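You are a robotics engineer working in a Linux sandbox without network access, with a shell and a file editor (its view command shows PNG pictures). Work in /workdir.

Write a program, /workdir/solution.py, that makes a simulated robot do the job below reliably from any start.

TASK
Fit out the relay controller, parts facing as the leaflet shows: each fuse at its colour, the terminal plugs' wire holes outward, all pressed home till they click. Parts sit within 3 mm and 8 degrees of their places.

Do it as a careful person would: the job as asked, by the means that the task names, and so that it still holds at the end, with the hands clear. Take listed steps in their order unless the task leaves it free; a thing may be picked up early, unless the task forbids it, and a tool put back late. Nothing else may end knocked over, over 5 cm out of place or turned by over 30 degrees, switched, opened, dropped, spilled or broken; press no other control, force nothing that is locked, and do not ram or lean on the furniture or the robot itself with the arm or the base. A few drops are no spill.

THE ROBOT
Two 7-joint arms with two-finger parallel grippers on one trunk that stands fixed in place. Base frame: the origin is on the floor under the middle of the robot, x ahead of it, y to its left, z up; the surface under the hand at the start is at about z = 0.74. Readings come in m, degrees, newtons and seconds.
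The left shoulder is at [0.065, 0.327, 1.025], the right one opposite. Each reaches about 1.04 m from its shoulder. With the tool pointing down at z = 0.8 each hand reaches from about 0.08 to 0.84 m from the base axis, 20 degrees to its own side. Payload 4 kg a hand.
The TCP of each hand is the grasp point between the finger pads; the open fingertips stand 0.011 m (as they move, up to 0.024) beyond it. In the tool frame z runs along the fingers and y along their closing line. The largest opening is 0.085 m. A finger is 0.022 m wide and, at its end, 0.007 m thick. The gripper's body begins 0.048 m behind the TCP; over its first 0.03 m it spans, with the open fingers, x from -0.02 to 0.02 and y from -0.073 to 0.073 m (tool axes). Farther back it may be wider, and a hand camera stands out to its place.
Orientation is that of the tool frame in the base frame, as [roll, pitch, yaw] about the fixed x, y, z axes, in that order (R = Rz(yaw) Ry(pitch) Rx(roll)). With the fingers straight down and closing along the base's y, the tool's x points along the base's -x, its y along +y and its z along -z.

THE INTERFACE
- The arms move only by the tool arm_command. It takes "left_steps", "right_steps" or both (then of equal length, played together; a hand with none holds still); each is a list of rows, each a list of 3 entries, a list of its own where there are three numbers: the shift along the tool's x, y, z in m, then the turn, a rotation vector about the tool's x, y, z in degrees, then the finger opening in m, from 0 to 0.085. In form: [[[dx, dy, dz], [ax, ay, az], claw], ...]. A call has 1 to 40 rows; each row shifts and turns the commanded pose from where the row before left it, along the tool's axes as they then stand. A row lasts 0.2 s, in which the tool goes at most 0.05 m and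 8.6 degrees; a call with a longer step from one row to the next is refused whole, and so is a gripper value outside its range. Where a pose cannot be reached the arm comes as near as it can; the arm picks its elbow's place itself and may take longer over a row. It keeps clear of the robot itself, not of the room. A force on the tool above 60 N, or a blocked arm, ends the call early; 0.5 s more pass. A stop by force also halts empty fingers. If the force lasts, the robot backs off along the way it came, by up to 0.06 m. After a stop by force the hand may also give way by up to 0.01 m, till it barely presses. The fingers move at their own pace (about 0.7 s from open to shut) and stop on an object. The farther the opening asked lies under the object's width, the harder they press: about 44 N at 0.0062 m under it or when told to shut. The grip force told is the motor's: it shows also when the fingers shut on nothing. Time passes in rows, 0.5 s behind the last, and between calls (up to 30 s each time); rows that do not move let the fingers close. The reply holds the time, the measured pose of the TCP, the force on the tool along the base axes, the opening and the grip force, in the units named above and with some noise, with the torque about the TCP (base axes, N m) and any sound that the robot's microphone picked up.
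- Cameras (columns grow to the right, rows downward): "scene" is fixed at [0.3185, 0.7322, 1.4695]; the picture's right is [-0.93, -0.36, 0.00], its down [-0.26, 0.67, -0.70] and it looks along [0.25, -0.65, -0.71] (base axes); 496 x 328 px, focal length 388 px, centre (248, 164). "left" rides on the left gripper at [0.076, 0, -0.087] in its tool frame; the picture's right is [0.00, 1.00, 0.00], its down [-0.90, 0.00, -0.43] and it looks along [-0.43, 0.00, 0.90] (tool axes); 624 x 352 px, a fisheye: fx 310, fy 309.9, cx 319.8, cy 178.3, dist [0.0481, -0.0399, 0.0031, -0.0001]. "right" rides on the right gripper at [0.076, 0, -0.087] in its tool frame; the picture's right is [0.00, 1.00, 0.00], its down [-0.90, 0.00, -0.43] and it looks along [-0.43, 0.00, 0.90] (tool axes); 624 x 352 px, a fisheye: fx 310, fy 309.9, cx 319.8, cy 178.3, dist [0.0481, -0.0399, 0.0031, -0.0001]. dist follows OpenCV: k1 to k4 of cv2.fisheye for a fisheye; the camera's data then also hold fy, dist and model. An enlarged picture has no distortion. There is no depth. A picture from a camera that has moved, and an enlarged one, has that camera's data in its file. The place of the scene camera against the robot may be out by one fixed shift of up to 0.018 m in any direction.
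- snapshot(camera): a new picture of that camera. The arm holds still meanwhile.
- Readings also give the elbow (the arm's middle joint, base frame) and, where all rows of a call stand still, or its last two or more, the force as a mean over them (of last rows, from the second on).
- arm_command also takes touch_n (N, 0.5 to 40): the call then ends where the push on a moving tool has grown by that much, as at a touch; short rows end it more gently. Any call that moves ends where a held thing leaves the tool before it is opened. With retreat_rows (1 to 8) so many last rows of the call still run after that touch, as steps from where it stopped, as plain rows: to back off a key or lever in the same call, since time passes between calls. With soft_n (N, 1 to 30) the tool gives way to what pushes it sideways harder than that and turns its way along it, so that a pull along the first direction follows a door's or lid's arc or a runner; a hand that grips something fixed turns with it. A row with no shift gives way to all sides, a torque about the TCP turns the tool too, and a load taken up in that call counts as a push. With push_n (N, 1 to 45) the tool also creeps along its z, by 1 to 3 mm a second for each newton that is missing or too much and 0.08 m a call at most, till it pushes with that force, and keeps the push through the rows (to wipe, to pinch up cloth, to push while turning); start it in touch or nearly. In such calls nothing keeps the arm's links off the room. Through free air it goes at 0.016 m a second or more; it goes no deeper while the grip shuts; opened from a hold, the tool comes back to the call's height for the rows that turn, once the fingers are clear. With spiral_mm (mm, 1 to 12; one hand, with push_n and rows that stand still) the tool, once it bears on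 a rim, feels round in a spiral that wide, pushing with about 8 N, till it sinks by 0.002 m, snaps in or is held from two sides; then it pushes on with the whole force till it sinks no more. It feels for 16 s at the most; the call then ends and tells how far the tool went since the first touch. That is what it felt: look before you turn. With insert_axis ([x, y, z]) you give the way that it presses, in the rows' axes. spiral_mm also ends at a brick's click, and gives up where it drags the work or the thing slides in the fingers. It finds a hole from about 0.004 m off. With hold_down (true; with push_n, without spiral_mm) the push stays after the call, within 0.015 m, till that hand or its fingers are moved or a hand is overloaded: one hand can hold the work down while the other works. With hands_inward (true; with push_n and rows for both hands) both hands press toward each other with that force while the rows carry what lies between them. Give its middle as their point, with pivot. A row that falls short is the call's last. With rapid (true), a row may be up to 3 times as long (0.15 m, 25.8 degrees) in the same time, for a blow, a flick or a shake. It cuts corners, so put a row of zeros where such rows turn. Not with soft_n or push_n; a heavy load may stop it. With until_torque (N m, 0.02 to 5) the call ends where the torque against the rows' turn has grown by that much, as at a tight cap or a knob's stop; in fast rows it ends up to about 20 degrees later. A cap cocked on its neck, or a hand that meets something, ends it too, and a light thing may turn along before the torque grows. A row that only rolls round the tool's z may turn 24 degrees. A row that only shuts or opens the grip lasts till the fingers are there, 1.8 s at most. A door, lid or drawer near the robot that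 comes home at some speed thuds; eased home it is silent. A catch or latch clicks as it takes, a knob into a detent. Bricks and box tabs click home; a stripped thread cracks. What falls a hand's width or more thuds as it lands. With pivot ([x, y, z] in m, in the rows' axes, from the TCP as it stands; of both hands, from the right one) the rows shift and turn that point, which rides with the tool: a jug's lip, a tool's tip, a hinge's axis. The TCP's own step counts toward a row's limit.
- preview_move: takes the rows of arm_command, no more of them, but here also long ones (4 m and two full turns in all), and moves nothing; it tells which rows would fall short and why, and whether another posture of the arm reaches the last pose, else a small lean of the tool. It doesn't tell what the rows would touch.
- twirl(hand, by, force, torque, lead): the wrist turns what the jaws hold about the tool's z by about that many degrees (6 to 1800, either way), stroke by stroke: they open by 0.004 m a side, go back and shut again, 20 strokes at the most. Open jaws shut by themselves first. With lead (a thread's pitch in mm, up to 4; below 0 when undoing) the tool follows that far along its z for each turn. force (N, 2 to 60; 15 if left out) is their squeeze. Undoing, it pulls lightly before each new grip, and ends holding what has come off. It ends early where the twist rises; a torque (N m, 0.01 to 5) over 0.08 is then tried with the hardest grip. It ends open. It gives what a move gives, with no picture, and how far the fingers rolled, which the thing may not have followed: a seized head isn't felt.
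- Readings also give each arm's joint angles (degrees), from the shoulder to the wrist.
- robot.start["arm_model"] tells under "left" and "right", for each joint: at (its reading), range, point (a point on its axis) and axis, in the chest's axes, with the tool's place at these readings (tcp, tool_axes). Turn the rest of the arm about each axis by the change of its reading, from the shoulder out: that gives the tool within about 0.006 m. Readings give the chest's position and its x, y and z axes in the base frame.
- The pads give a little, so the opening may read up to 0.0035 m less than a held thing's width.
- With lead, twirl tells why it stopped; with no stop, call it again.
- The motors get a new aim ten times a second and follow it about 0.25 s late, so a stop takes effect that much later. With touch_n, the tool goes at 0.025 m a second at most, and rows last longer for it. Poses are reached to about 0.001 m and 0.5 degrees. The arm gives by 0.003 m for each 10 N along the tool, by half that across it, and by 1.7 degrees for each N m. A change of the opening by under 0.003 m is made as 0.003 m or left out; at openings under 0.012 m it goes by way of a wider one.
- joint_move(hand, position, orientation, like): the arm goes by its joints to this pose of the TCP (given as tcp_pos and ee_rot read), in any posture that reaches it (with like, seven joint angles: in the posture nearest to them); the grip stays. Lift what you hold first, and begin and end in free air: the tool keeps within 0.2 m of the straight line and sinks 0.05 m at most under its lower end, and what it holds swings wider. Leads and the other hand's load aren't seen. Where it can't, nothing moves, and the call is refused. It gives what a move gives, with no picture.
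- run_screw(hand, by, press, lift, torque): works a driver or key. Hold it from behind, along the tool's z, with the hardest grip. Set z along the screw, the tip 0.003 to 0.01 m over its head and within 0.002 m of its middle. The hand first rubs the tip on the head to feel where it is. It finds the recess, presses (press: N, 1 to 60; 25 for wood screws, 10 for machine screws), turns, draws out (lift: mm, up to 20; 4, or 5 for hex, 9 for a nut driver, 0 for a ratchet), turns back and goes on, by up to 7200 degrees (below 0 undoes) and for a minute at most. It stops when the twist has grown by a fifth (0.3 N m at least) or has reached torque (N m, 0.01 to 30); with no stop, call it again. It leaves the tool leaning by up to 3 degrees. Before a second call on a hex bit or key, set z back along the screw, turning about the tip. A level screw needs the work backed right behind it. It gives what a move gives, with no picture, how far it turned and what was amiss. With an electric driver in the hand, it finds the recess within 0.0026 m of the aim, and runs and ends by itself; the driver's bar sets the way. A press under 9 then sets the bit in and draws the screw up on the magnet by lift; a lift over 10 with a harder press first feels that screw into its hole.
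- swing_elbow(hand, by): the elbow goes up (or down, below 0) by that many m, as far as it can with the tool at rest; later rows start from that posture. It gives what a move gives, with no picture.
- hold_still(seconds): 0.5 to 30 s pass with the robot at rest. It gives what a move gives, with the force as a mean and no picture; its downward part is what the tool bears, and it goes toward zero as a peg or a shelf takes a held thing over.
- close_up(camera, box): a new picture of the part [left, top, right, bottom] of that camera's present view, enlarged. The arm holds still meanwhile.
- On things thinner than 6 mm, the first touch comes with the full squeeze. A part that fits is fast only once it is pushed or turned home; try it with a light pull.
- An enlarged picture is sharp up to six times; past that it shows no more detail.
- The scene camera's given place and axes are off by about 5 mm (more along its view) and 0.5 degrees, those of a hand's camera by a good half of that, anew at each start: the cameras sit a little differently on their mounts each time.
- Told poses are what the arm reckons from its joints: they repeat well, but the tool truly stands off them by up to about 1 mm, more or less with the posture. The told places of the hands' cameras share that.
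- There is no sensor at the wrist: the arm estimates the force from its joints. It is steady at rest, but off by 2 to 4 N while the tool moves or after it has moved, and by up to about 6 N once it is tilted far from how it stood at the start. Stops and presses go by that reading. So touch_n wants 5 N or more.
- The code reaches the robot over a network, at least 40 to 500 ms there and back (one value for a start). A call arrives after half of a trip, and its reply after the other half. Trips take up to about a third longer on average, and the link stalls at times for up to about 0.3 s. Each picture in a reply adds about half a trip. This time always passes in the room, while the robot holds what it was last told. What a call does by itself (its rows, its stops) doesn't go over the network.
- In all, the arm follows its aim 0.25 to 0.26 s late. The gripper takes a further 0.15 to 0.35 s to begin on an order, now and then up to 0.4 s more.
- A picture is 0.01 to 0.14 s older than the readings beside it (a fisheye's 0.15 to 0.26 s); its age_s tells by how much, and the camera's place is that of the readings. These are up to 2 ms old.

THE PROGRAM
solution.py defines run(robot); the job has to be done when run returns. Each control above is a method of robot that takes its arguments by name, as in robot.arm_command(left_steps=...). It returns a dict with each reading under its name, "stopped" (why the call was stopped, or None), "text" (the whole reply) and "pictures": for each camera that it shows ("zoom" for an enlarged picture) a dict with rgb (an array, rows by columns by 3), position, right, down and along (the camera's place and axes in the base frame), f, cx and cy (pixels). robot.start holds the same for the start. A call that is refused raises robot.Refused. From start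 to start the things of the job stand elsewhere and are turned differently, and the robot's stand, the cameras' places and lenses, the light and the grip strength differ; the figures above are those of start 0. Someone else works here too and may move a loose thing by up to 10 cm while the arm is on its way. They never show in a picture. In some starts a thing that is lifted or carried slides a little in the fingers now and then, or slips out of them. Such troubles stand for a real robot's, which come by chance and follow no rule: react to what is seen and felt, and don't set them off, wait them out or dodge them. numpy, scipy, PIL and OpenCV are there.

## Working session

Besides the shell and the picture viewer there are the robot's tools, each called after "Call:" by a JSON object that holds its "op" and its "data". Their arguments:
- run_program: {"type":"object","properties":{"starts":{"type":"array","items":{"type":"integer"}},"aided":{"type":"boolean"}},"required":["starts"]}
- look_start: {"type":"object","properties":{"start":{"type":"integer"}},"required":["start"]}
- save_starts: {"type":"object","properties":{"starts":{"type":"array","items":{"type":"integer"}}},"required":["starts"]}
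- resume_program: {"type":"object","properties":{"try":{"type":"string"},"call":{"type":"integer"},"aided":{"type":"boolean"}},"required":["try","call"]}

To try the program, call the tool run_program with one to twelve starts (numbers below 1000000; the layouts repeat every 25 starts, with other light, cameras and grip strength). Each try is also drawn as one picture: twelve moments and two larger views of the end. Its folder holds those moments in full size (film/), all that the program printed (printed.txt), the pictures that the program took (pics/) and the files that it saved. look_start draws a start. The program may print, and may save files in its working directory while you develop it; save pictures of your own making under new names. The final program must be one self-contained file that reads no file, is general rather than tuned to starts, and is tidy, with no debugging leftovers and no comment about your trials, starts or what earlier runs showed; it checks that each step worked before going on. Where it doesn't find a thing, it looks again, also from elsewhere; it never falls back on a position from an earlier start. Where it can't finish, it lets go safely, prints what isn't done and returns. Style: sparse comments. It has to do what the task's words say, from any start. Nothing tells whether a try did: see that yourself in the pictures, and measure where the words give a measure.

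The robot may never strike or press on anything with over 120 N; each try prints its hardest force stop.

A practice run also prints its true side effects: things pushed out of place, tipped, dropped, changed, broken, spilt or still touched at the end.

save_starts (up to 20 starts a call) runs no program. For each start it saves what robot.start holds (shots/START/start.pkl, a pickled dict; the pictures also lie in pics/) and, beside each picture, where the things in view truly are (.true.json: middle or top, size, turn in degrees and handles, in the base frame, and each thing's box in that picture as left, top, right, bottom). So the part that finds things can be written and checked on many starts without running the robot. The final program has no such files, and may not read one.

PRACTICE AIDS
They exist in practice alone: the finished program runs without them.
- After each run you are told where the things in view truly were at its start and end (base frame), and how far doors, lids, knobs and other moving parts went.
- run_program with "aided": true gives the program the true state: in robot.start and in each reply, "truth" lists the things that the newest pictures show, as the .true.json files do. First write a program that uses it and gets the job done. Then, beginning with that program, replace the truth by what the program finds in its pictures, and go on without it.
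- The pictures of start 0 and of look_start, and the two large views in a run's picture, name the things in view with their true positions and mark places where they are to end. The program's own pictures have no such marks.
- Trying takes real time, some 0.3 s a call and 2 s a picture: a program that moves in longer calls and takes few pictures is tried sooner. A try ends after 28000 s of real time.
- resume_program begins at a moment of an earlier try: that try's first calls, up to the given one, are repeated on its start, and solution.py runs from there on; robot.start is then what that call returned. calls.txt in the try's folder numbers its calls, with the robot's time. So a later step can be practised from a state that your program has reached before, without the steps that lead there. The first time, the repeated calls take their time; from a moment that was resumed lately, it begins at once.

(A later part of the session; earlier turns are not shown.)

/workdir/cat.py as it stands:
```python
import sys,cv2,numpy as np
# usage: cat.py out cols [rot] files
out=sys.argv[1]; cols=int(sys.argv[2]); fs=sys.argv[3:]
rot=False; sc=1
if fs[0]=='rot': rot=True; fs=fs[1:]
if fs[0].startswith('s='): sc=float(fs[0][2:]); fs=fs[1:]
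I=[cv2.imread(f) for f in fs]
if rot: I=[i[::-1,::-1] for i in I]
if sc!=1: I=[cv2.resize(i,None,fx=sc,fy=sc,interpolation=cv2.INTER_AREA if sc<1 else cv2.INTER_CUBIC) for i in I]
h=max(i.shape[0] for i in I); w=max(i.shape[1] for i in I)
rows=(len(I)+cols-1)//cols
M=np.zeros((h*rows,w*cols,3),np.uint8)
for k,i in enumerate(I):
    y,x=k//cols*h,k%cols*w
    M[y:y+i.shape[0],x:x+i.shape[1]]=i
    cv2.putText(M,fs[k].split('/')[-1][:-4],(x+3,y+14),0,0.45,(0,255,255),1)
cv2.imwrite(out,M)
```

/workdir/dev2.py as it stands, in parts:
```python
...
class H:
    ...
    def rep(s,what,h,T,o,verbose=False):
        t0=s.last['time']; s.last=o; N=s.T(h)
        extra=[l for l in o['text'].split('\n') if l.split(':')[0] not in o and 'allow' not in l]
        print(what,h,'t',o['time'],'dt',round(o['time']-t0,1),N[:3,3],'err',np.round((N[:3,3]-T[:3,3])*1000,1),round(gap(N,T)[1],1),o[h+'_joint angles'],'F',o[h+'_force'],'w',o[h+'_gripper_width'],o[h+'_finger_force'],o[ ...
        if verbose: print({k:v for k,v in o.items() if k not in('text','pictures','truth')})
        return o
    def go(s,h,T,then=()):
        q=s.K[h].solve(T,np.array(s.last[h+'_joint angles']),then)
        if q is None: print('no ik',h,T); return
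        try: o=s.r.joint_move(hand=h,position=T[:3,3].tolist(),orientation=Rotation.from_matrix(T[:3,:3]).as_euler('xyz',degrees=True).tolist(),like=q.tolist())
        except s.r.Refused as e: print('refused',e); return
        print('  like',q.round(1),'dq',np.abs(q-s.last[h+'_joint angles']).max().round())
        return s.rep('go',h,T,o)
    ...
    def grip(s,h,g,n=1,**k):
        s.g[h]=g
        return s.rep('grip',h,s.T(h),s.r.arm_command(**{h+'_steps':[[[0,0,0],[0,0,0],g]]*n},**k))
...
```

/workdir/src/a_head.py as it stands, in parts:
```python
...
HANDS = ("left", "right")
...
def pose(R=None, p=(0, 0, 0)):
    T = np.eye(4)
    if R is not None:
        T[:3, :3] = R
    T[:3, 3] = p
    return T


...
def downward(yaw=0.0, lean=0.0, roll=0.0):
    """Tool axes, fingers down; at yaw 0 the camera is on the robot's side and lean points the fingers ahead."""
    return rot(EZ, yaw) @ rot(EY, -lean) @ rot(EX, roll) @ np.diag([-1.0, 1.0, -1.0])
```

```bash
cd /workdir && ls runs/00[456]_start0/*.png | tr '\n' ' ' | sed 's/runs.//g; s/_start0//g; s/.png//g'; python3 cat.py v/a.png 5 s=0.6 runs/004_start0/z_00[89]*.png runs/004_start0/z_01[012]*.png runs/007_start1/z_00[3-7]*.png runs/007_start2/z_00[3-7]*.png
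```

```text
004/film 004/z_000_leaf 004/z_001_leaf 004/z_002_leaf 004/z_003_leaf 004/z_004_leaf 004/z_005_leaf 004/z_006_leaf 004/z_007_leaf 004/z_008_plug 004/z_009_plug 004/z_010_plug 004/z_011_plug 004/z_012_plug 004/z_013_radio 004/z_014_radio 004/z_015_radio 004/z_016_radio 004/z_017_radio 004/z_018_control 004/z_019_control 004/z_020_control 004/z_021_control 004/z_022_control 004/z_023_knob 004/z_024_knob 004/z_025_knob 004/z_026_knob 004/z_027_knob 004/z_028_display 004/z_029_display 004/z_030_display 004/z_031_display 004/z_032_display 005/film 005/z_000_leaf 005/z_001_leaf 005/z_002_leaf 005/z_003_leaf 005/z_004_fuse 005/z_005_fuse 005/z_006_fuse 005/z_007_fuse 005/z_008_fuse 005/z_009_fuse 005/z_010_fuseup 005/z_011_fuseup 005/z_012_fuseup 005/z_013_fuseup 005/z_014_fuseup 005/z_015_fuseup 005/z_016_relayup 005/z_017_relayup 005/z_018_relayup 005/z_019_relayup 005/z_020_relayup 005/z_021_relayup 005/z_022_relay 005/z_023_relay 005/z_024_relay 005/z_025_relay 005/z_026_relay 005/z_027_relay 005/z_028_plug 005/z_029_plug 005/z_030_plug 005/z_031_plug 005/z_032_plug 005/z_033_plug 005/z_034_board 005/z_035_board 005/z_036_board 005/z_037_board 005/z_038_board 005/z_039_board 005/z_040_board 005/z_041_board 005/z_042_board 005/z_043_board 005/z_044_board 005/z_045_board 005/z_046_board 005/z_047_board 005/z_048_own 005/z_049_own 005/z_050_own 005/z_051_own 005/z_052_fing 005/z_053_fing 005/z_054_fing 005/z_055_fing 005/z_056_fing 005/z_057_fing 005/z_058_fing 006/film 006/z_000_boardL 006/z_001_boardL 006/z_002_boardL 006/z_003_boardL 006/z_004_boardL 006/z_005_boardL 006/z_006_rack 006/z_007_rack 006/z_008_rack 006/z_009_rack 006/z_010_rack 006/z_011_rack 006/z_012_rack 006/z_013_rack 006/z_014_boardR 006/z_015_boardR 006/z_016_boardR 006/z_017_boardR 006/z_018_boardR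 006/z_019_boardR 006/z_020_rack 006/z_021_rack 006/z_022_rack 006/z_023_leaf 006/z_024_leaf 006/z_025_own 006/z_026_own 006/z_027_own 006/z_028_own 006/z_029_fing 006/z_030_fing 006/z_031_fing 006/z_032_fing 006/z_033_fing 006/z_034_fing 006/z_035_fing 
```

View /workdir/v/a.png

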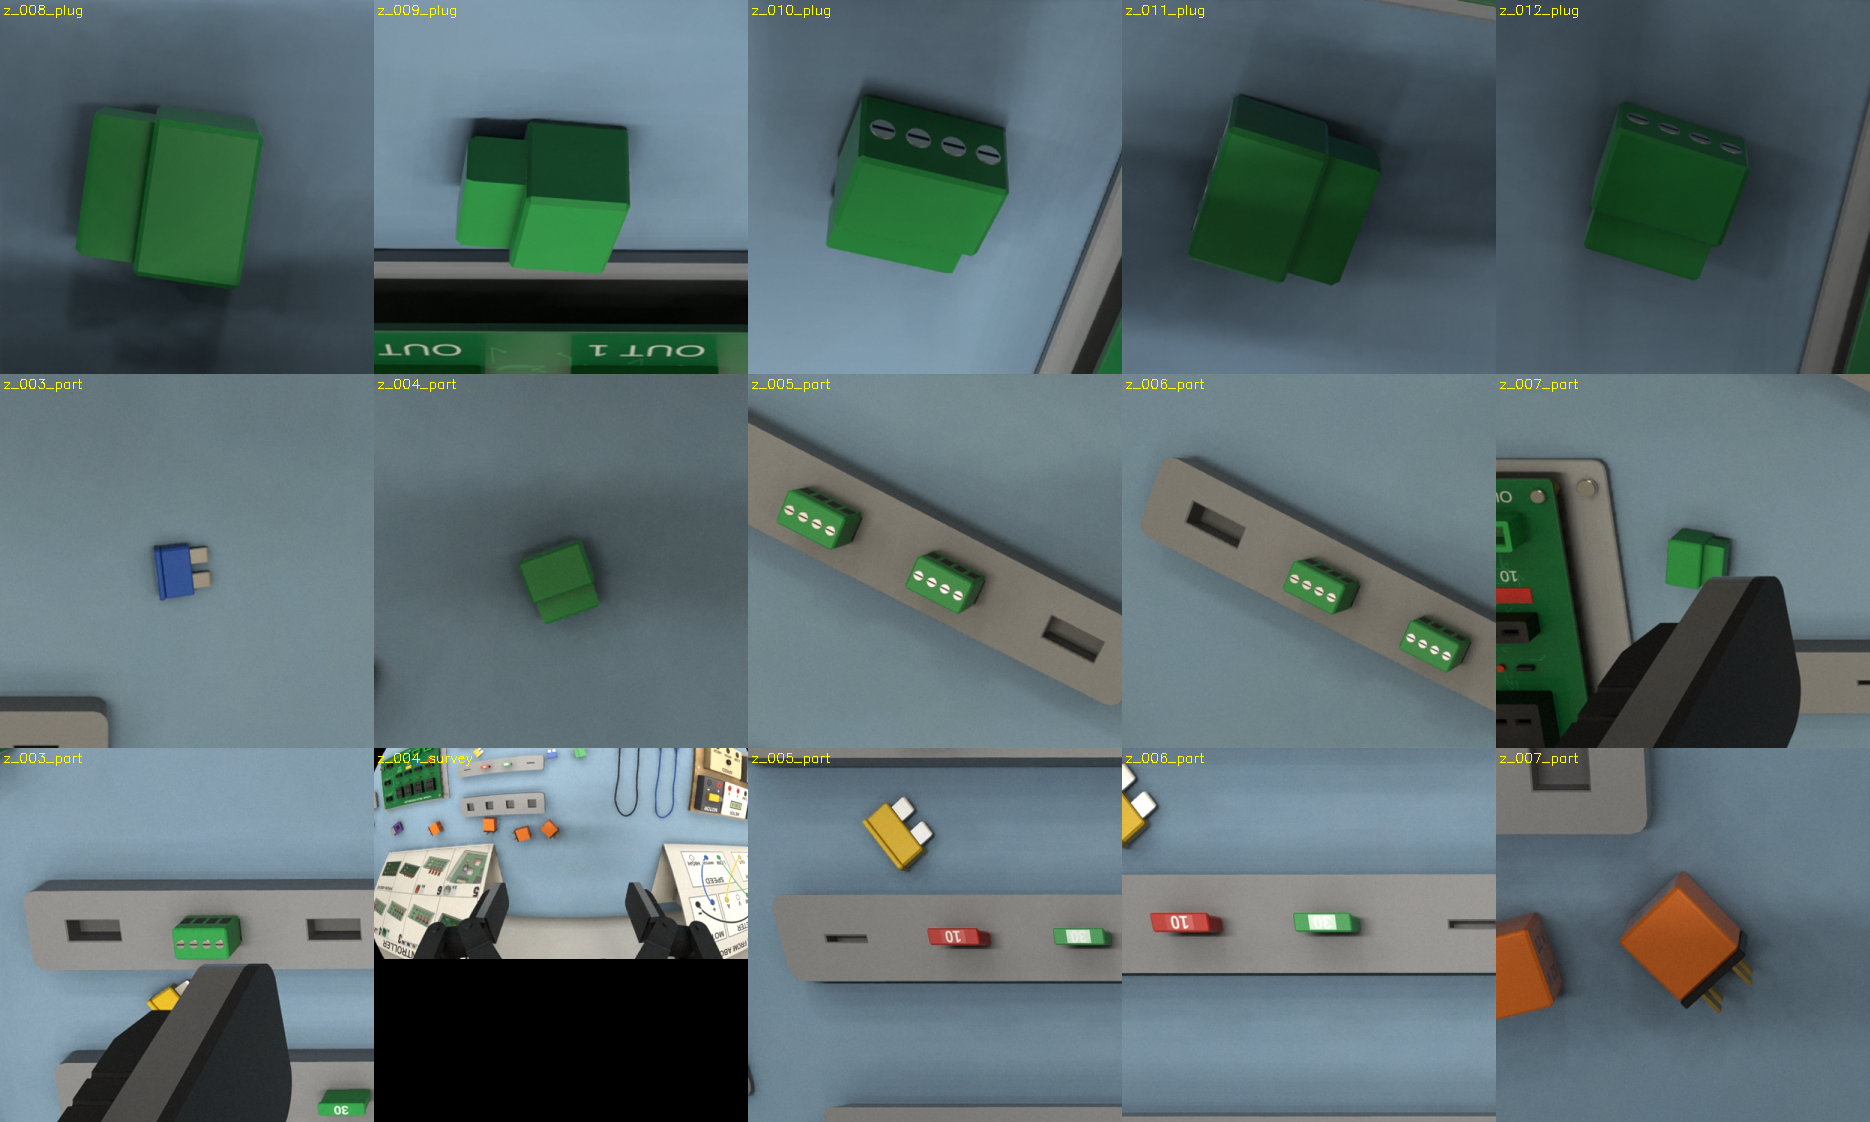

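```bash
cd /workdir && cat > rec.py <<'E'


# DEV recorder
import pickle as _pickle
class _Rec:
    def __init__(s, robot):
        s._r = robot; s.start = robot.start; s.Refused = robot.Refused; s._f = open('log.pkl', 'wb'); s._n = 0
        s._put('start', {}, robot.start)
    def _put(s, name, k, o):
        if isinstance(o, dict):
            o = dict(o); o['pictures'] = {c: {a: b for a, b in p.items() if a != 'rgb'} for c, p in o.get('pictures', {}).items()}
        _pickle.dump((name, k, o), s._f); s._f.flush()
    def __getattr__(s, name):
        def call(**k):
            s._n += 1
            try: o = getattr(s._r, name)(**k)
            except s.Refused as e:
                s._put(name, k, str(e)); raise
            s._put(name, k, o); return o
        return call
_run = run
def run(robot):
    _run(_Rec(robot))
E
cat > body.py <<'E'
def run(robot):
    h=H(robot)
    def still(hand): robot.hold_still(seconds=0.5)
    h.go('left',pose(downward(),[0.36,0.25,1.0]))
    h.go('right',pose(downward(),[0.36,-0.44,1.0]))
    for hand in HANDS:
        for g in (0.04,0.085):
            h.grip(hand,g,1); still(hand)
            robot.close_up(camera=hand,box=[150,130,490,351])
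    def col(hand,y,order=1):
        for x,lean in ((.36,0),(.55,0),(.69,15))[::order]:
            h.go(hand,pose(downward(0,lean),[x,y,1.0])); still(hand)
            robot.snapshot(camera=hand)
            for b in ([120,0,350,230],[290,0,520,230]): robot.close_up(camera=hand,box=b)
    col('left',0.25)
    h.go('left',pose(downward(),[0.33,0.42,1.0]))
    col('right',-0.44); col('right',-0.08,-1)
E
sed -i "s/^        print(what,h,'t'/        if verbose: print(what,h,'t'/; s/^        print('  like'/        0 and print('  like'/" dev2.py
cat src/a_head.py src/b_kin.py dev2.py body.py rec.py > solution.py
```

```text
(no output)
```

Call:
{"op": "run_program", "data": {"starts": [25,26,27,28,29,30,31,32,33,34,35,36], "aided": true}}

```text
start 25: the program ran to its end; ended at 62 s after 60 calls; force stops 0; side effects: none; picture: runs/011_start25/film.png
truly, at the start (base frame, m): red fuse middle [0.553, 0.197, 0.742], turned -171.0 degrees; blue fuse middle [0.56, 0.437, 0.742], turned -57.0 degrees; yellow fuse middle [0.531, 0.119, 0.745], turned -63.0 degrees; green fuse middle [0.58, 0.279, 0.754], turned -90.0 degrees; green terminal plug middle [0.406, 0.311, 0.746], turned 138.0 degrees; green terminal plug middle [0.371, 0.181, 0.746], turned 78.0 degrees; green terminal plug middle [0.423, 0.149, 0.746], turned -127.0 degrees; green terminal plug middle [0.451, 0.06, 0.746], turned 172.0 degrees; blue display module middle [0.691, 0.074, 0.749], turned 132.0 degrees; purple control module middle [0.654, -0.198, 0.749], turned 71.0 degrees; red radio module middle [0.356, -0.023, 0.754], turned 125.0 degrees; white knob middle [0.705, -0.342, 0.748], turned 163.0 degrees; orange relay middle [0.738, 0.317, 0.75], turned 171.0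 degrees; orange relay middle [0.734, 0.241, 0.75], turned -145.0 degrees; orange relay middle [0.665, 0.231, 0.765], turned -90.0 degrees; orange relay middle [0.629, 0.164, 0.75], turned -88.0 degrees
truly, at the end (base frame, m): red fuse middle [0.553, 0.197, 0.742], turned -171.0 degrees; blue fuse middle [0.56, 0.437, 0.742], turned -57.0 degrees; yellow fuse middle [0.531, 0.119, 0.745], turned -63.0 degrees; green fuse middle [0.58, 0.279, 0.754], turned -90.0 degrees; green terminal plug middle [0.406, 0.311, 0.746], turned 138.0 degrees; green terminal plug middle [0.371, 0.181, 0.746], turned 78.0 degrees; green terminal plug middle [0.423, 0.149, 0.746], turned -127.0 degrees; green terminal plug middle [0.451, 0.06, 0.746], turned 172.0 degrees; blue display module middle [0.691, 0.074, 0.749], turned 132.0 degrees; purple control module middle [0.654, -0.198, 0.749], turned 71.0 degrees; red radio module middle [0.356, -0.023, 0.754], turned 125.0 degrees; white knob middle [0.705, -0.342, 0.748], turned 163.0 degrees; orange relay middle [0.738, 0.317, 0.75], turned 171.0 degrees; orange relay middle [0.734, 0.241, 0.75], turned -145.0 degrees; orange relay middle [0.665, 0.231, 0.765], turned -90.0 degrees; orange relay middle [0.629, 0.164, 0.75], turned -88.0 degrees

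start 26: the program ran to its end; ended at 73 s after 60 calls; force stops 0; side effects: none; picture: runs/011_start26/film.png
truly, at the start (base frame, m): red fuse middle [0.541, 0.221, 0.742], turned -61.0 degrees; blue fuse middle [0.514, 0.329, 0.742], turned 7.0 degrees; yellow fuse middle [0.606, 0.118, 0.742], turned 153.0 degrees; green fuse middle [0.609, 0.193, 0.742], turned 172.0 degrees; green terminal plug middle [0.399, 0.286, 0.746], turned -70.0 degrees; green terminal plug middle [0.409, 0.152, 0.756], turned -118.0 degrees; green terminal plug middle [0.386, 0.11, 0.756], turned -118.0 degrees; green terminal plug middle [0.524, 0.108, 0.746], turned -11.0 degrees; blue display module middle [0.731, -0.344, 0.749], turned -171.0 degrees; purple control module middle [0.66, -0.26, 0.749], turned 73.0 degrees; red radio module middle [0.444, -0.123, 0.754], turned 7.0 degrees; white knob middle [0.497, -0.351, 0.748], turned 83.0 degrees; orange relay middle [0.715, 0.35, 0.75], turned -128.0 degrees; orange relay middle [0.823, 0.224, 0.75], turned -1.0 degrees; orange relay middle [0.737, 0.24, 0.75], turned -145.0 degrees; orange relay middle [0.66, 0.044, 0.751], turned 20.0 degrees
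truly, at the end (base frame, m): red fuse middle [0.541, 0.221, 0.742], turned -61.0 degrees; blue fuse middle [0.514, 0.329, 0.742], turned 7.0 degrees; yellow fuse middle [0.606, 0.118, 0.742], turned 153.0 degrees; green fuse middle [0.609, 0.193, 0.742], turned 172.0 degrees; green terminal plug middle [0.399, 0.286, 0.746], turned -70.0 degrees; green terminal plug middle [0.409, 0.152, 0.756], turned -118.0 degrees; green terminal plug middle [0.386, 0.11, 0.756], turned -118.0 degrees; green terminal plug middle [0.524, 0.108, 0.746], turned -11.0 degrees; blue display module middle [0.731, -0.344, 0.749], turned -171.0 degrees; purple control module middle [0.66, -0.26, 0.749], turned 73.0 degrees; red radio module middle [0.444, -0.123, 0.754], turned 7.0 degrees; white knob middle [0.497, -0.351, 0.748], turned 83.0 degrees; orange relay middle [0.715, 0.35, 0.75], turned -128.0 degrees; orange relay middle [0.823, 0.224, 0.75], turned -1.0 degrees; orange relay middle [0.737, 0.24, 0.75], turned -145.0 degrees; orange relay middle [0.66, 0.044, 0.751], turned 20.0 degrees

start 27: the program ran to its end; ended at 50 s after 60 calls; force stops 0; side effects: none; picture: runs/011_start27/film.png
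truly, at the start (base frame, m): red fuse middle [0.58, 0.131, 0.754], turned -90.0 degrees; blue fuse middle [0.562, 0.27, 0.742], turned 98.0 degrees; yellow fuse middle [0.543, 0.109, 0.742], turned 34.0 degrees; green fuse middle [0.58, 0.179, 0.754], turned -90.0 degrees; green terminal plug middle [0.56, 0.326, 0.746], turned -165.0 degrees; green terminal plug middle [0.347, 0.091, 0.746], turned 36.0 degrees; green terminal plug middle [0.505, 0.131, 0.756], turned -90.0 degrees; green terminal plug middle [0.429, 0.042, 0.746], turned 124.0 degrees; blue display module middle [0.416, -0.069, 0.749], turned -55.0 degrees; purple control module middle [0.7, -0.206, 0.749], turned 110.0 degrees; red radio module middle [0.668, -0.373, 0.754], turned 27.0 degrees; white knob middle [0.389, -0.166, 0.748], turned -31.0 degrees; orange relay middle [0.725, 0.266, 0.75], turned -137.0 degrees; orange relay middle [0.734, 0.198, 0.75], turned 104.0 degrees; orange relay middle [0.713, 0.125, 0.75], turned 175.0 degrees; orange relay middle [0.712, -0.039, 0.75], turned 109.0 degrees
truly, at the end (base frame, m): red fuse middle [0.58, 0.131, 0.754], turned -90.0 degrees; blue fuse middle [0.562, 0.27, 0.742], turned 98.0 degrees; yellow fuse middle [0.543, 0.109, 0.742], turned 34.0 degrees; green fuse middle [0.58, 0.179, 0.754], turned -90.0 degrees; green terminal plug middle [0.56, 0.326, 0.746], turned -165.0 degrees; green terminal plug middle [0.347, 0.091, 0.746], turned 36.0 degrees; green terminal plug middle [0.505, 0.131, 0.756], turned -90.0 degrees; green terminal plug middle [0.429, 0.042, 0.746], turned 124.0 degrees; blue display module middle [0.416, -0.069, 0.749], turned -55.0 degrees; purple control module middle [0.7, -0.206, 0.749], turned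 110.0 degrees; red radio module middle [0.668, -0.373, 0.754], turned 27.0 degrees; white knob middle [0.389, -0.166, 0.748], turned -31.0 degrees; orange relay middle [0.725, 0.266, 0.75], turned -137.0 degrees; orange relay middle [0.734, 0.198, 0.75], turned 104.0 degrees; orange relay middle [0.713, 0.125, 0.75], turned 175.0 degrees; orange relay middle [0.712, -0.039, 0.75], turned 109.0 degrees

start 28: the program ran to its end; ended at 55 s after 60 calls; force stops 0; side effects: none; picture: runs/011_start28/film.png
truly, at the start (base frame, m): red fuse middle [0.58, 0.231, 0.754], turned -90.0 degrees; blue fuse middle [0.739, 0.298, 0.742], turned -110.0 degrees; yellow fuse middle [0.625, 0.161, 0.742], turned -65.0 degrees; green fuse middle [0.555, 0.168, 0.742], turned -165.0 degrees; green terminal plug middle [0.437, 0.276, 0.746], turned -138.0 degrees; green terminal plug middle [0.505, 0.279, 0.756], turned -90.0 degrees; green terminal plug middle [0.539, 0.226, 0.746], turned -68.0 degrees; green terminal plug middle [0.418, 0.087, 0.746], turned 103.0 degrees; blue display module middle [0.527, -0.246, 0.749], turned -65.0 degrees; purple control module middle [0.655, -0.448, 0.749], turned -90.0 degrees; red radio module middle [0.715, -0.109, 0.754], turned -138.0 degrees; white knob middle [0.731, -0.018, 0.748], turned -155.0 degrees; orange relay middle [0.624, 0.327, 0.75], turned 77.0 degrees; orange relay middle [0.793, 0.257, 0.75], turned -67.0 degrees; orange relay middle [0.709, 0.112, 0.75], turned -106.0 degrees; orange relay middle [0.794, 0.175, 0.75], turned 40.0 degrees
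truly, at the end (base frame, m): red fuse middle [0.58, 0.231, 0.754], turned -90.0 degrees; blue fuse middle [0.739, 0.298, 0.742], turned -110.0 degrees; yellow fuse middle [0.625, 0.161, 0.742], turned -65.0 degrees; green fuse middle [0.555, 0.168, 0.742], turned -165.0 degrees; green terminal plug middle [0.437, 0.276, 0.746], turned -138.0 degrees; green terminal plug middle [0.505, 0.279, 0.756], turned -90.0 degrees; green terminal plug middle [0.539, 0.226, 0.746], turned -68.0 degrees; green terminal plug middle [0.418, 0.087, 0.746], turned 103.0 degrees; blue display module middle [0.527, -0.246, 0.749], turned -65.0 degrees; purple control module middle [0.655, -0.448, 0.749], turned -90.0 degrees; red radio module middle [0.715, -0.109, 0.754], turned -138.0 degrees; white knob middle [0.731, -0.018, 0.748], turned -155.0 degrees; orange relay middle [0.624, 0.327, 0.75], turned 77.0 degrees; orange relay middle [0.793, 0.257, 0.75], turned -67.0 degrees; orange relay middle [0.709, 0.112, 0.75], turned -106.0 degrees; orange relay middle [0.794, 0.175, 0.75], turned 40.0 degrees

start 29: the program ran to its end; ended at 66 s after 60 calls; force stops 0; side effects: none; picture: runs/011_start29/film.png
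truly, at the start (base frame, m): red fuse middle [0.63, 0.231, 0.754], turned -90.0 degrees; blue fuse middle [0.5, 0.409, 0.742], turned 75.0 degrees; yellow fuse middle [0.728, -0.001, 0.742], turned -105.0 degrees; green fuse middle [0.657, 0.214, 0.742], turned 67.0 degrees; green terminal plug middle [0.382, 0.224, 0.746], turned 102.0 degrees; green terminal plug middle [0.555, 0.279, 0.756], turned -90.0 degrees; green terminal plug middle [0.481, 0.183, 0.746], turned -106.0 degrees; green terminal plug middle [0.555, 0.183, 0.756], turned -90.0 degrees; blue display module middle [0.492, 0.01, 0.749], turned 121.0 degrees; purple control module middle [0.541, -0.392, 0.749], turned -23.0 degrees; red radio module middle [0.744, -0.207, 0.754], turned -49.0 degrees; white knob middle [0.812, -0.293, 0.748], turned -140.0 degrees; orange relay middle [0.678, 0.318, 0.75], turned 99.0 degrees; orange relay middle [0.734, 0.255, 0.765], turned -89.0 degrees; orange relay middle [0.735, 0.207, 0.765], turned -89.0 degrees; orange relay middle [0.673, 0.153, 0.75], turned -48.0 degrees
truly, at the end (base frame, m): red fuse middle [0.63, 0.231, 0.754], turned -90.0 degrees; blue fuse middle [0.5, 0.409, 0.742], turned 75.0 degrees; yellow fuse middle [0.728, -0.001, 0.742], turned -105.0 degrees; green fuse middle [0.657, 0.214, 0.742], turned 67.0 degrees; green terminal plug middle [0.382, 0.224, 0.746], turned 102.0 degrees; green terminal plug middle [0.555, 0.279, 0.756], turned -90.0 degrees; green terminal plug middle [0.481, 0.183, 0.746], turned -106.0 degrees; green terminal plug middle [0.555, 0.183, 0.756], turned -90.0 degrees; blue display module middle [0.492, 0.01, 0.749], turned 121.0 degrees; purple control module middle [0.541, -0.392, 0.749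], turned -23.0 degrees; red radio module middle [0.744, -0.207, 0.754], turned -49.0 degrees; white knob middle [0.812, -0.293, 0.748], turned -140.0 degrees; orange relay middle [0.678, 0.318, 0.75], turned 99.0 degrees; orange relay middle [0.734, 0.255, 0.765], turned -89.0 degrees; orange relay middle [0.735, 0.207, 0.765], turned -89.0 degrees; orange relay middle [0.673, 0.153, 0.75], turned -48.0 degrees

start 30: the program ran to its end; ended at 76 s after 60 calls; force stops 0; side effects: none; picture: runs/011_start30/film.png
truly, at the start (base frame, m): red fuse middle [0.605, 0.178, 0.742], turned 91.0 degrees; blue fuse middle [0.627, 0.383, 0.742], turned -64.0 degrees; yellow fuse middle [0.578, 0.146, 0.742], turned 0.0 degrees; green fuse middle [0.58, 0.279, 0.754], turned -90.0 degrees; green terminal plug middle [0.391, 0.36, 0.746], turned -63.0 degrees; green terminal plug middle [0.541, 0.287, 0.746], turned 5.0 degrees; green terminal plug middle [0.33, 0.192, 0.746], turned -92.0 degrees; green terminal plug middle [0.403, 0.099, 0.746], turned -28.0 degrees; blue display module middle [0.431, -0.265, 0.749], turned 63.0 degrees; purple control module middle [0.463, -0.391, 0.749], turned -113.0 degrees; red radio module middle [0.428, -0.119, 0.754], turned -49.0 degrees; white knob middle [0.393, -0.011, 0.748], turned 5.0 degrees; orange relay middle [0.572, 0.437, 0.75], turned 52.0 degrees; orange relay middle [0.678, 0.281, 0.765], turned -82.0 degrees; orange relay middle [0.685, 0.234, 0.765], turned -82.0 degrees; orange relay middle [0.72, 0.149, 0.75], turned 28.0 degrees
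truly, at the end (base frame, m): red fuse middle [0.605, 0.178, 0.742], turned 91.0 degrees; blue fuse middle [0.627, 0.383, 0.742], turned -64.0 degrees; yellow fuse middle [0.578, 0.146, 0.742], turned 0.0 degrees; green fuse middle [0.58, 0.279, 0.754], turned -90.0 degrees; green terminal plug middle [0.391, 0.36, 0.746], turned -63.0 degrees; green terminal plug middle [0.541, 0.287, 0.746], turned 5.0 degrees; green terminal plug middle [0.33, 0.192, 0.746], turned -92.0 degrees; green terminal plug middle [0.403, 0.099, 0.746], turned -28.0 degrees; blue display module middle [0.431, -0.265, 0.749], turned 63.0 degrees; purple control module middle [0.463, -0.391, 0.749], turned -113.0 degrees; red radio module middle [0.428, -0.119, 0.754], turned -49.0 degrees; white knob middle [0.393, -0.011, 0.748], turned 5.0 degrees; orange relay middle [0.572, 0.437, 0.75], turned 52.0 degrees; orange relay middle [0.678, 0.281, 0.765], turned -82.0 degrees; orange relay middle [0.685, 0.234, 0.765], turned -82.0 degrees; orange relay middle [0.72, 0.149, 0.75], turned 28.0 degrees

start 31: the program ran to its end; ended at 49 s after 60 calls; force stops 0; side effects: none; picture: runs/011_start31/film.png
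truly, at the start (base frame, m): red fuse middle [0.68, 0.081, 0.754], turned -90.0 degrees; blue fuse middle [0.643, 0.15, 0.742], turned 164.0 degrees; yellow fuse middle [0.566, 0.048, 0.742], turned -179.0 degrees; green fuse middle [0.717, 0.15, 0.742], turned -40.0 degrees; green terminal plug middle [0.589, 0.267, 0.746], turned 123.0 degrees; green terminal plug middle [0.513, 0.171, 0.746], turned -112.0 degrees; green terminal plug middle [0.575, 0.098, 0.746], turned 91.0 degrees; green terminal plug middle [0.439, -0.044, 0.746], turned 108.0 degrees; blue display module middle [0.567, -0.125, 0.749], turned 68.0 degrees; purple control module middle [0.762, -0.3, 0.749], turned -143.0 degrees; red radio module middle [0.53, -0.481, 0.754], turned -113.0 degrees; white knob middle [0.779, -0.521, 0.748], turned 64.0 degrees; orange relay middle [0.755, 0.268, 0.75], turned -35.0 degrees; orange relay middle [0.857, 0.113, 0.75], turned -51.0 degrees; orange relay middle [0.765, 0.081, 0.765], turned -90.0 degrees; orange relay middle [0.726, 0.056, 0.75], turned 84.0 degrees
truly, at the end (base frame, m): red fuse middle [0.68, 0.081, 0.754], turned -90.0 degrees; blue fuse middle [0.643, 0.15, 0.742], turned 164.0 degrees; yellow fuse middle [0.566, 0.048, 0.742], turned -179.0 degrees; green fuse middle [0.717, 0.15, 0.742], turned -40.0 degrees; green terminal plug middle [0.589, 0.267, 0.746], turned 123.0 degrees; green terminal plug middle [0.513, 0.171, 0.746], turned -112.0 degrees; green terminal plug middle [0.575, 0.098, 0.746], turned 91.0 degrees; green terminal plug middle [0.439, -0.044, 0.746], turned 108.0 degrees; blue display module middle [0.567, -0.125, 0.749], turned 68.0 degrees; purple control module middle [0.762, -0.3, 0.749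], turned -143.0 degrees; red radio module middle [0.53, -0.481, 0.754], turned -113.0 degrees; white knob middle [0.779, -0.521, 0.748], turned 64.0 degrees; orange relay middle [0.755, 0.268, 0.75], turned -35.0 degrees; orange relay middle [0.857, 0.113, 0.75], turned -51.0 degrees; orange relay middle [0.765, 0.081, 0.765], turned -90.0 degrees; orange relay middle [0.726, 0.056, 0.75], turned 84.0 degrees

start 32: the program ran to its end; ended at 68 s after 60 calls; force stops 0; side effects: none; picture: runs/011_start32/film.png
truly, at the start (base frame, m): red fuse middle [0.489, 0.03, 0.742], turned -15.0 degrees; blue fuse middle [0.671, 0.199, 0.742], turned -115.0 degrees; yellow fuse middle [0.645, 0.032, 0.743], turned -120.0 degrees; green fuse middle [0.63, 0.179, 0.754], turned -90.0 degrees; green terminal plug middle [0.49, 0.242, 0.746], turned 171.0 degrees; green terminal plug middle [0.379, 0.052, 0.746], turned 81.0 degrees; green terminal plug middle [0.431, 0.068, 0.746], turned -164.0 degrees; green terminal plug middle [0.713, 0.031, 0.746], turned 2.0 degrees; blue display module middle [0.606, -0.259, 0.752], turned 2.0 degrees; purple control module middle [0.479, -0.326, 0.749], turned -14.0 degrees; red radio module middle [0.707, -0.378, 0.754], turned -113.0 degrees; white knob middle [0.52, -0.43, 0.748], turned 118.0 degrees; orange relay middle [0.723, 0.265, 0.765], turned -91.0 degrees; orange relay middle [0.721, 0.217, 0.765], turned -91.0 degrees; orange relay middle [0.72, 0.169, 0.765], turned -91.0 degrees; orange relay middle [0.728, -0.041, 0.75], turned 111.0 degrees
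truly, at the end (base frame, m): red fuse middle [0.489, 0.03, 0.742], turned -15.0 degrees; blue fuse middle [0.671, 0.199, 0.742], turned -115.0 degrees; yellow fuse middle [0.645, 0.032, 0.743], turned -120.0 degrees; green fuse middle [0.63, 0.179, 0.754], turned -90.0 degrees; green terminal plug middle [0.49, 0.242, 0.746], turned 171.0 degrees; green terminal plug middle [0.379, 0.052, 0.746], turned 81.0 degrees; green terminal plug middle [0.431, 0.068, 0.746], turned -164.0 degrees; green terminal plug middle [0.713, 0.031, 0.746], turned 2.0 degrees; blue display module middle [0.606, -0.259, 0.752], turned 2.0 degrees; purple control module middle [0.479, -0.326, 0.749], turned -14.0 degrees; red radio module middle [0.707, -0.378, 0.754], turned -113.0 degrees; white knob middle [0.52, -0.43, 0.748], turned 118.0 degrees; orange relay middle [0.723, 0.265, 0.765], turned -91.0 degrees; orange relay middle [0.721, 0.217, 0.765], turned -91.0 degrees; orange relay middle [0.72, 0.169, 0.765], turned -91.0 degrees; orange relay middle [0.728, -0.041, 0.75], turned 111.0 degrees

start 33: the program ran to its end; ended at 76 s after 60 calls; force stops 0; side effects: none; picture: runs/011_start33/film.png
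truly, at the start (base frame, m): red fuse middle [0.58, 0.231, 0.754], turned -90.0 degrees; blue fuse middle [0.58, 0.327, 0.754], turned -90.0 degrees; yellow fuse middle [0.434, 0.052, 0.742], turned 159.0 degrees; green fuse middle [0.606, 0.268, 0.742], turned 104.0 degrees; green terminal plug middle [0.56, 0.382, 0.746], turned 94.0 degrees; green terminal plug middle [0.355, 0.19, 0.746], turned 95.0 degrees; green terminal plug middle [0.432, 0.167, 0.746], turned 9.0 degrees; green terminal plug middle [0.465, 0.109, 0.746], turned 84.0 degrees; blue display module middle [0.695, -0.009, 0.749], turned -167.0 degrees; purple control module middle [0.698, -0.178, 0.749], turned -41.0 degrees; red radio module middle [0.529, -0.232, 0.754], turned 135.0 degrees; white knob middle [0.405, -0.244, 0.748], turned 168.0 degrees; orange relay middle [0.732, 0.387, 0.75], turned 114.0 degrees; orange relay middle [0.786, 0.245, 0.75], turned -92.0 degrees; orange relay middle [0.62, 0.228, 0.75], turned -3.0 degrees; orange relay middle [0.692, 0.087, 0.75], turned 163.0 degrees
truly, at the end (base frame, m): red fuse middle [0.58, 0.231, 0.754], turned -90.0 degrees; blue fuse middle [0.58, 0.327, 0.754], turned -90.0 degrees; yellow fuse middle [0.434, 0.052, 0.742], turned 159.0 degrees; green fuse middle [0.606, 0.268, 0.742], turned 104.0 degrees; green terminal plug middle [0.56, 0.382, 0.746], turned 94.0 degrees; green terminal plug middle [0.355, 0.19, 0.746], turned 95.0 degrees; green terminal plug middle [0.432, 0.167, 0.746], turned 9.0 degrees; green terminal plug middle [0.465, 0.109, 0.746], turned 84.0 degrees; blue display module middle [0.695, -0.009, 0.749], turned -167.0 degrees; purple control module middle [0.698, -0.178, 0.749], turned -41.0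 degrees; red radio module middle [0.529, -0.232, 0.754], turned 135.0 degrees; white knob middle [0.405, -0.244, 0.748], turned 168.0 degrees; orange relay middle [0.732, 0.387, 0.75], turned 114.0 degrees; orange relay middle [0.786, 0.245, 0.75], turned -92.0 degrees; orange relay middle [0.62, 0.228, 0.75], turned -3.0 degrees; orange relay middle [0.692, 0.087, 0.75], turned 163.0 degrees

start 34: the program ran to its end; ended at 64 s after 60 calls; force stops 0; side effects: none; picture: runs/011_start34/film.png
truly, at the start (base frame, m): red fuse middle [0.551, 0.236, 0.742], turned -164.0 degrees; blue fuse middle [0.495, 0.425, 0.742], turned -57.0 degrees; yellow fuse middle [0.612, 0.189, 0.742], turned 131.0 degrees; green fuse middle [0.613, 0.26, 0.742], turned 118.0 degrees; green terminal plug middle [0.372, 0.317, 0.746], turned -146.0 degrees; green terminal plug middle [0.455, 0.3, 0.746], turned 18.0 degrees; green terminal plug middle [0.448, 0.224, 0.746], turned 17.0 degrees; green terminal plug middle [0.423, 0.066, 0.746], turned -2.0 degrees; blue display module middle [0.465, 0.066, 0.749], turned -72.0 degrees; purple control module middle [0.706, -0.132, 0.749], turned 7.0 degrees; red radio module middle [0.526, -0.231, 0.754], turned 60.0 degrees; white knob middle [0.671, -0.445, 0.748], turned 138.0 degrees; orange relay middle [0.665, 0.327, 0.765], turned -90.0 degrees; orange relay middle [0.771, 0.276, 0.75], turned -135.0 degrees; orange relay middle [0.714, 0.181, 0.75], turned 93.0 degrees; orange relay middle [0.68, 0.004, 0.75], turned 42.0 degrees
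truly, at the end (base frame, m): red fuse middle [0.551, 0.236, 0.742], turned -164.0 degrees; blue fuse middle [0.495, 0.425, 0.742], turned -57.0 degrees; yellow fuse middle [0.612, 0.189, 0.742], turned 131.0 degrees; green fuse middle [0.613, 0.26, 0.742], turned 118.0 degrees; green terminal plug middle [0.372, 0.317, 0.746], turned -146.0 degrees; green terminal plug middle [0.455, 0.3, 0.746], turned 18.0 degrees; green terminal plug middle [0.448, 0.224, 0.746], turned 17.0 degrees; green terminal plug middle [0.423, 0.066, 0.746], turned -2.0 degrees; blue display module middle [0.465, 0.066, 0.749], turned -72.0 degrees; purple control module middle [0.706, -0.132, 0.749], turned 7.0 degrees; red radio module middle [0.526, -0.231, 0.754], turned 60.0 degrees; white knob middle [0.671, -0.445, 0.748], turned 138.0 degrees; orange relay middle [0.665, 0.327, 0.765], turned -90.0 degrees; orange relay middle [0.771, 0.276, 0.75], turned -135.0 degrees; orange relay middle [0.714, 0.181, 0.75], turned 93.0 degrees; orange relay middle [0.68, 0.004, 0.75], turned 42.0 degrees

start 35: the program ran to its end; ended at 55 s after 60 calls; force stops 0; side effects: none; picture: runs/011_start35/film.png
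truly, at the start (base frame, m): red fuse middle [0.628, 0.152, 0.742], turned -142.0 degrees; blue fuse middle [0.58, 0.277, 0.754], turned -90.0 degrees; yellow fuse middle [0.438, 0.026, 0.742], turned 167.0 degrees; green fuse middle [0.58, 0.229, 0.754], turned -90.0 degrees; green terminal plug middle [0.617, 0.343, 0.746], turned -149.0 degrees; green terminal plug middle [0.444, 0.287, 0.746], turned -26.0 degrees; green terminal plug middle [0.383, 0.077, 0.746], turned -85.0 degrees; green terminal plug middle [0.454, 0.098, 0.746], turned 149.0 degrees; blue display module middle [0.431, -0.342, 0.749], turned 129.0 degrees; purple control module middle [0.641, -0.02, 0.754], turned -168.0 degrees; red radio module middle [0.635, -0.45, 0.754], turned 76.0 degrees; white knob middle [0.418, -0.113, 0.748], turned 139.0 degrees; orange relay middle [0.777, 0.308, 0.75], turned 113.0 degrees; orange relay middle [0.665, 0.229, 0.765], turned -90.0 degrees; orange relay middle [0.77, 0.176, 0.75], turned 4.0 degrees; orange relay middle [0.713, 0.132, 0.75], turned -108.0 degrees
truly, at the end (base frame, m): red fuse middle [0.628, 0.152, 0.742], turned -142.0 degrees; blue fuse middle [0.58, 0.277, 0.754], turned -90.0 degrees; yellow fuse middle [0.438, 0.026, 0.742], turned 167.0 degrees; green fuse middle [0.58, 0.229, 0.754], turned -90.0 degrees; green terminal plug middle [0.617, 0.343, 0.746], turned -149.0 degrees; green terminal plug middle [0.444, 0.287, 0.746], turned -26.0 degrees; green terminal plug middle [0.383, 0.077, 0.746], turned -85.0 degrees; green terminal plug middle [0.454, 0.098, 0.746], turned 149.0 degrees; blue display module middle [0.431, -0.342, 0.749], turned 129.0 degrees; purple control module middle [0.641, -0.02, 0.754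], turned -168.0 degrees; red radio module middle [0.635, -0.45, 0.754], turned 76.0 degrees; white knob middle [0.418, -0.113, 0.748], turned 139.0 degrees; orange relay middle [0.777, 0.308, 0.75], turned 113.0 degrees; orange relay middle [0.665, 0.229, 0.765], turned -90.0 degrees; orange relay middle [0.77, 0.176, 0.75], turned 4.0 degrees; orange relay middle [0.713, 0.132, 0.75], turned -108.0 degrees

start 36: the program ran to its end; ended at 50 s after 60 calls; force stops 0; side effects: none; picture: runs/011_start36/film.png
truly, at the start (base frame, m): red fuse middle [0.603, 0.135, 0.742], turned -37.0 degrees; blue fuse middle [0.63, 0.227, 0.754], turned -90.0 degrees; yellow fuse middle [0.659, 0.097, 0.742], turned 129.0 degrees; green fuse middle [0.63, 0.179, 0.754], turned -90.0 degrees; green terminal plug middle [0.474, 0.115, 0.746], turned 97.0 degrees; green terminal plug middle [0.586, 0.181, 0.746], turned 177.0 degrees; green terminal plug middle [0.555, 0.131, 0.756], turned -90.0 degrees; green terminal plug middle [0.465, 0.01, 0.746], turned 80.0 degrees; blue display module middle [0.436, -0.124, 0.749], turned -134.0 degrees; purple control module middle [0.749, -0.305, 0.749], turned 108.0 degrees; red radio module middle [0.734, -0.427, 0.754], turned -172.0 degrees; white knob middle [0.575, -0.297, 0.748], turned 4.0 degrees; orange relay middle [0.779, 0.216, 0.75], turned -128.0 degrees; orange relay middle [0.856, 0.133, 0.75], turned 109.0 degrees; orange relay middle [0.712, 0.12, 0.765], turned -91.0 degrees; orange relay middle [0.703, -0.004, 0.752], turned 0.0 degrees
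truly, at the end (base frame, m): red fuse middle [0.603, 0.135, 0.742], turned -37.0 degrees; blue fuse middle [0.63, 0.227, 0.754], turned -90.0 degrees; yellow fuse middle [0.659, 0.097, 0.742], turned 129.0 degrees; green fuse middle [0.63, 0.179, 0.754], turned -90.0 degrees; green terminal plug middle [0.474, 0.115, 0.746], turned 97.0 degrees; green terminal plug middle [0.586, 0.181, 0.746], turned 177.0 degrees; green terminal plug middle [0.555, 0.131, 0.756], turned -90.0 degrees; green terminal plug middle [0.465, 0.01, 0.746], turned 80.0 degrees; blue display module middle [0.436, -0.124, 0.749], turned -134.0 degrees; purple control module middle [0.749, -0.305, 0.749], turned 108.0 degrees; red radio module middle [0.734, -0.427, 0.754], turned -172.0 degrees; white knob middle [0.575, -0.297, 0.748], turned 4.0 degrees; orange relay middle [0.779, 0.216, 0.75], turned -128.0 degrees; orange relay middle [0.856, 0.133, 0.75], turned 109.0 degrees; orange relay middle [0.712, 0.12, 0.765], turned -91.0 degrees; orange relay middle [0.703, -0.004, 0.752], turned 0.0 degrees
```

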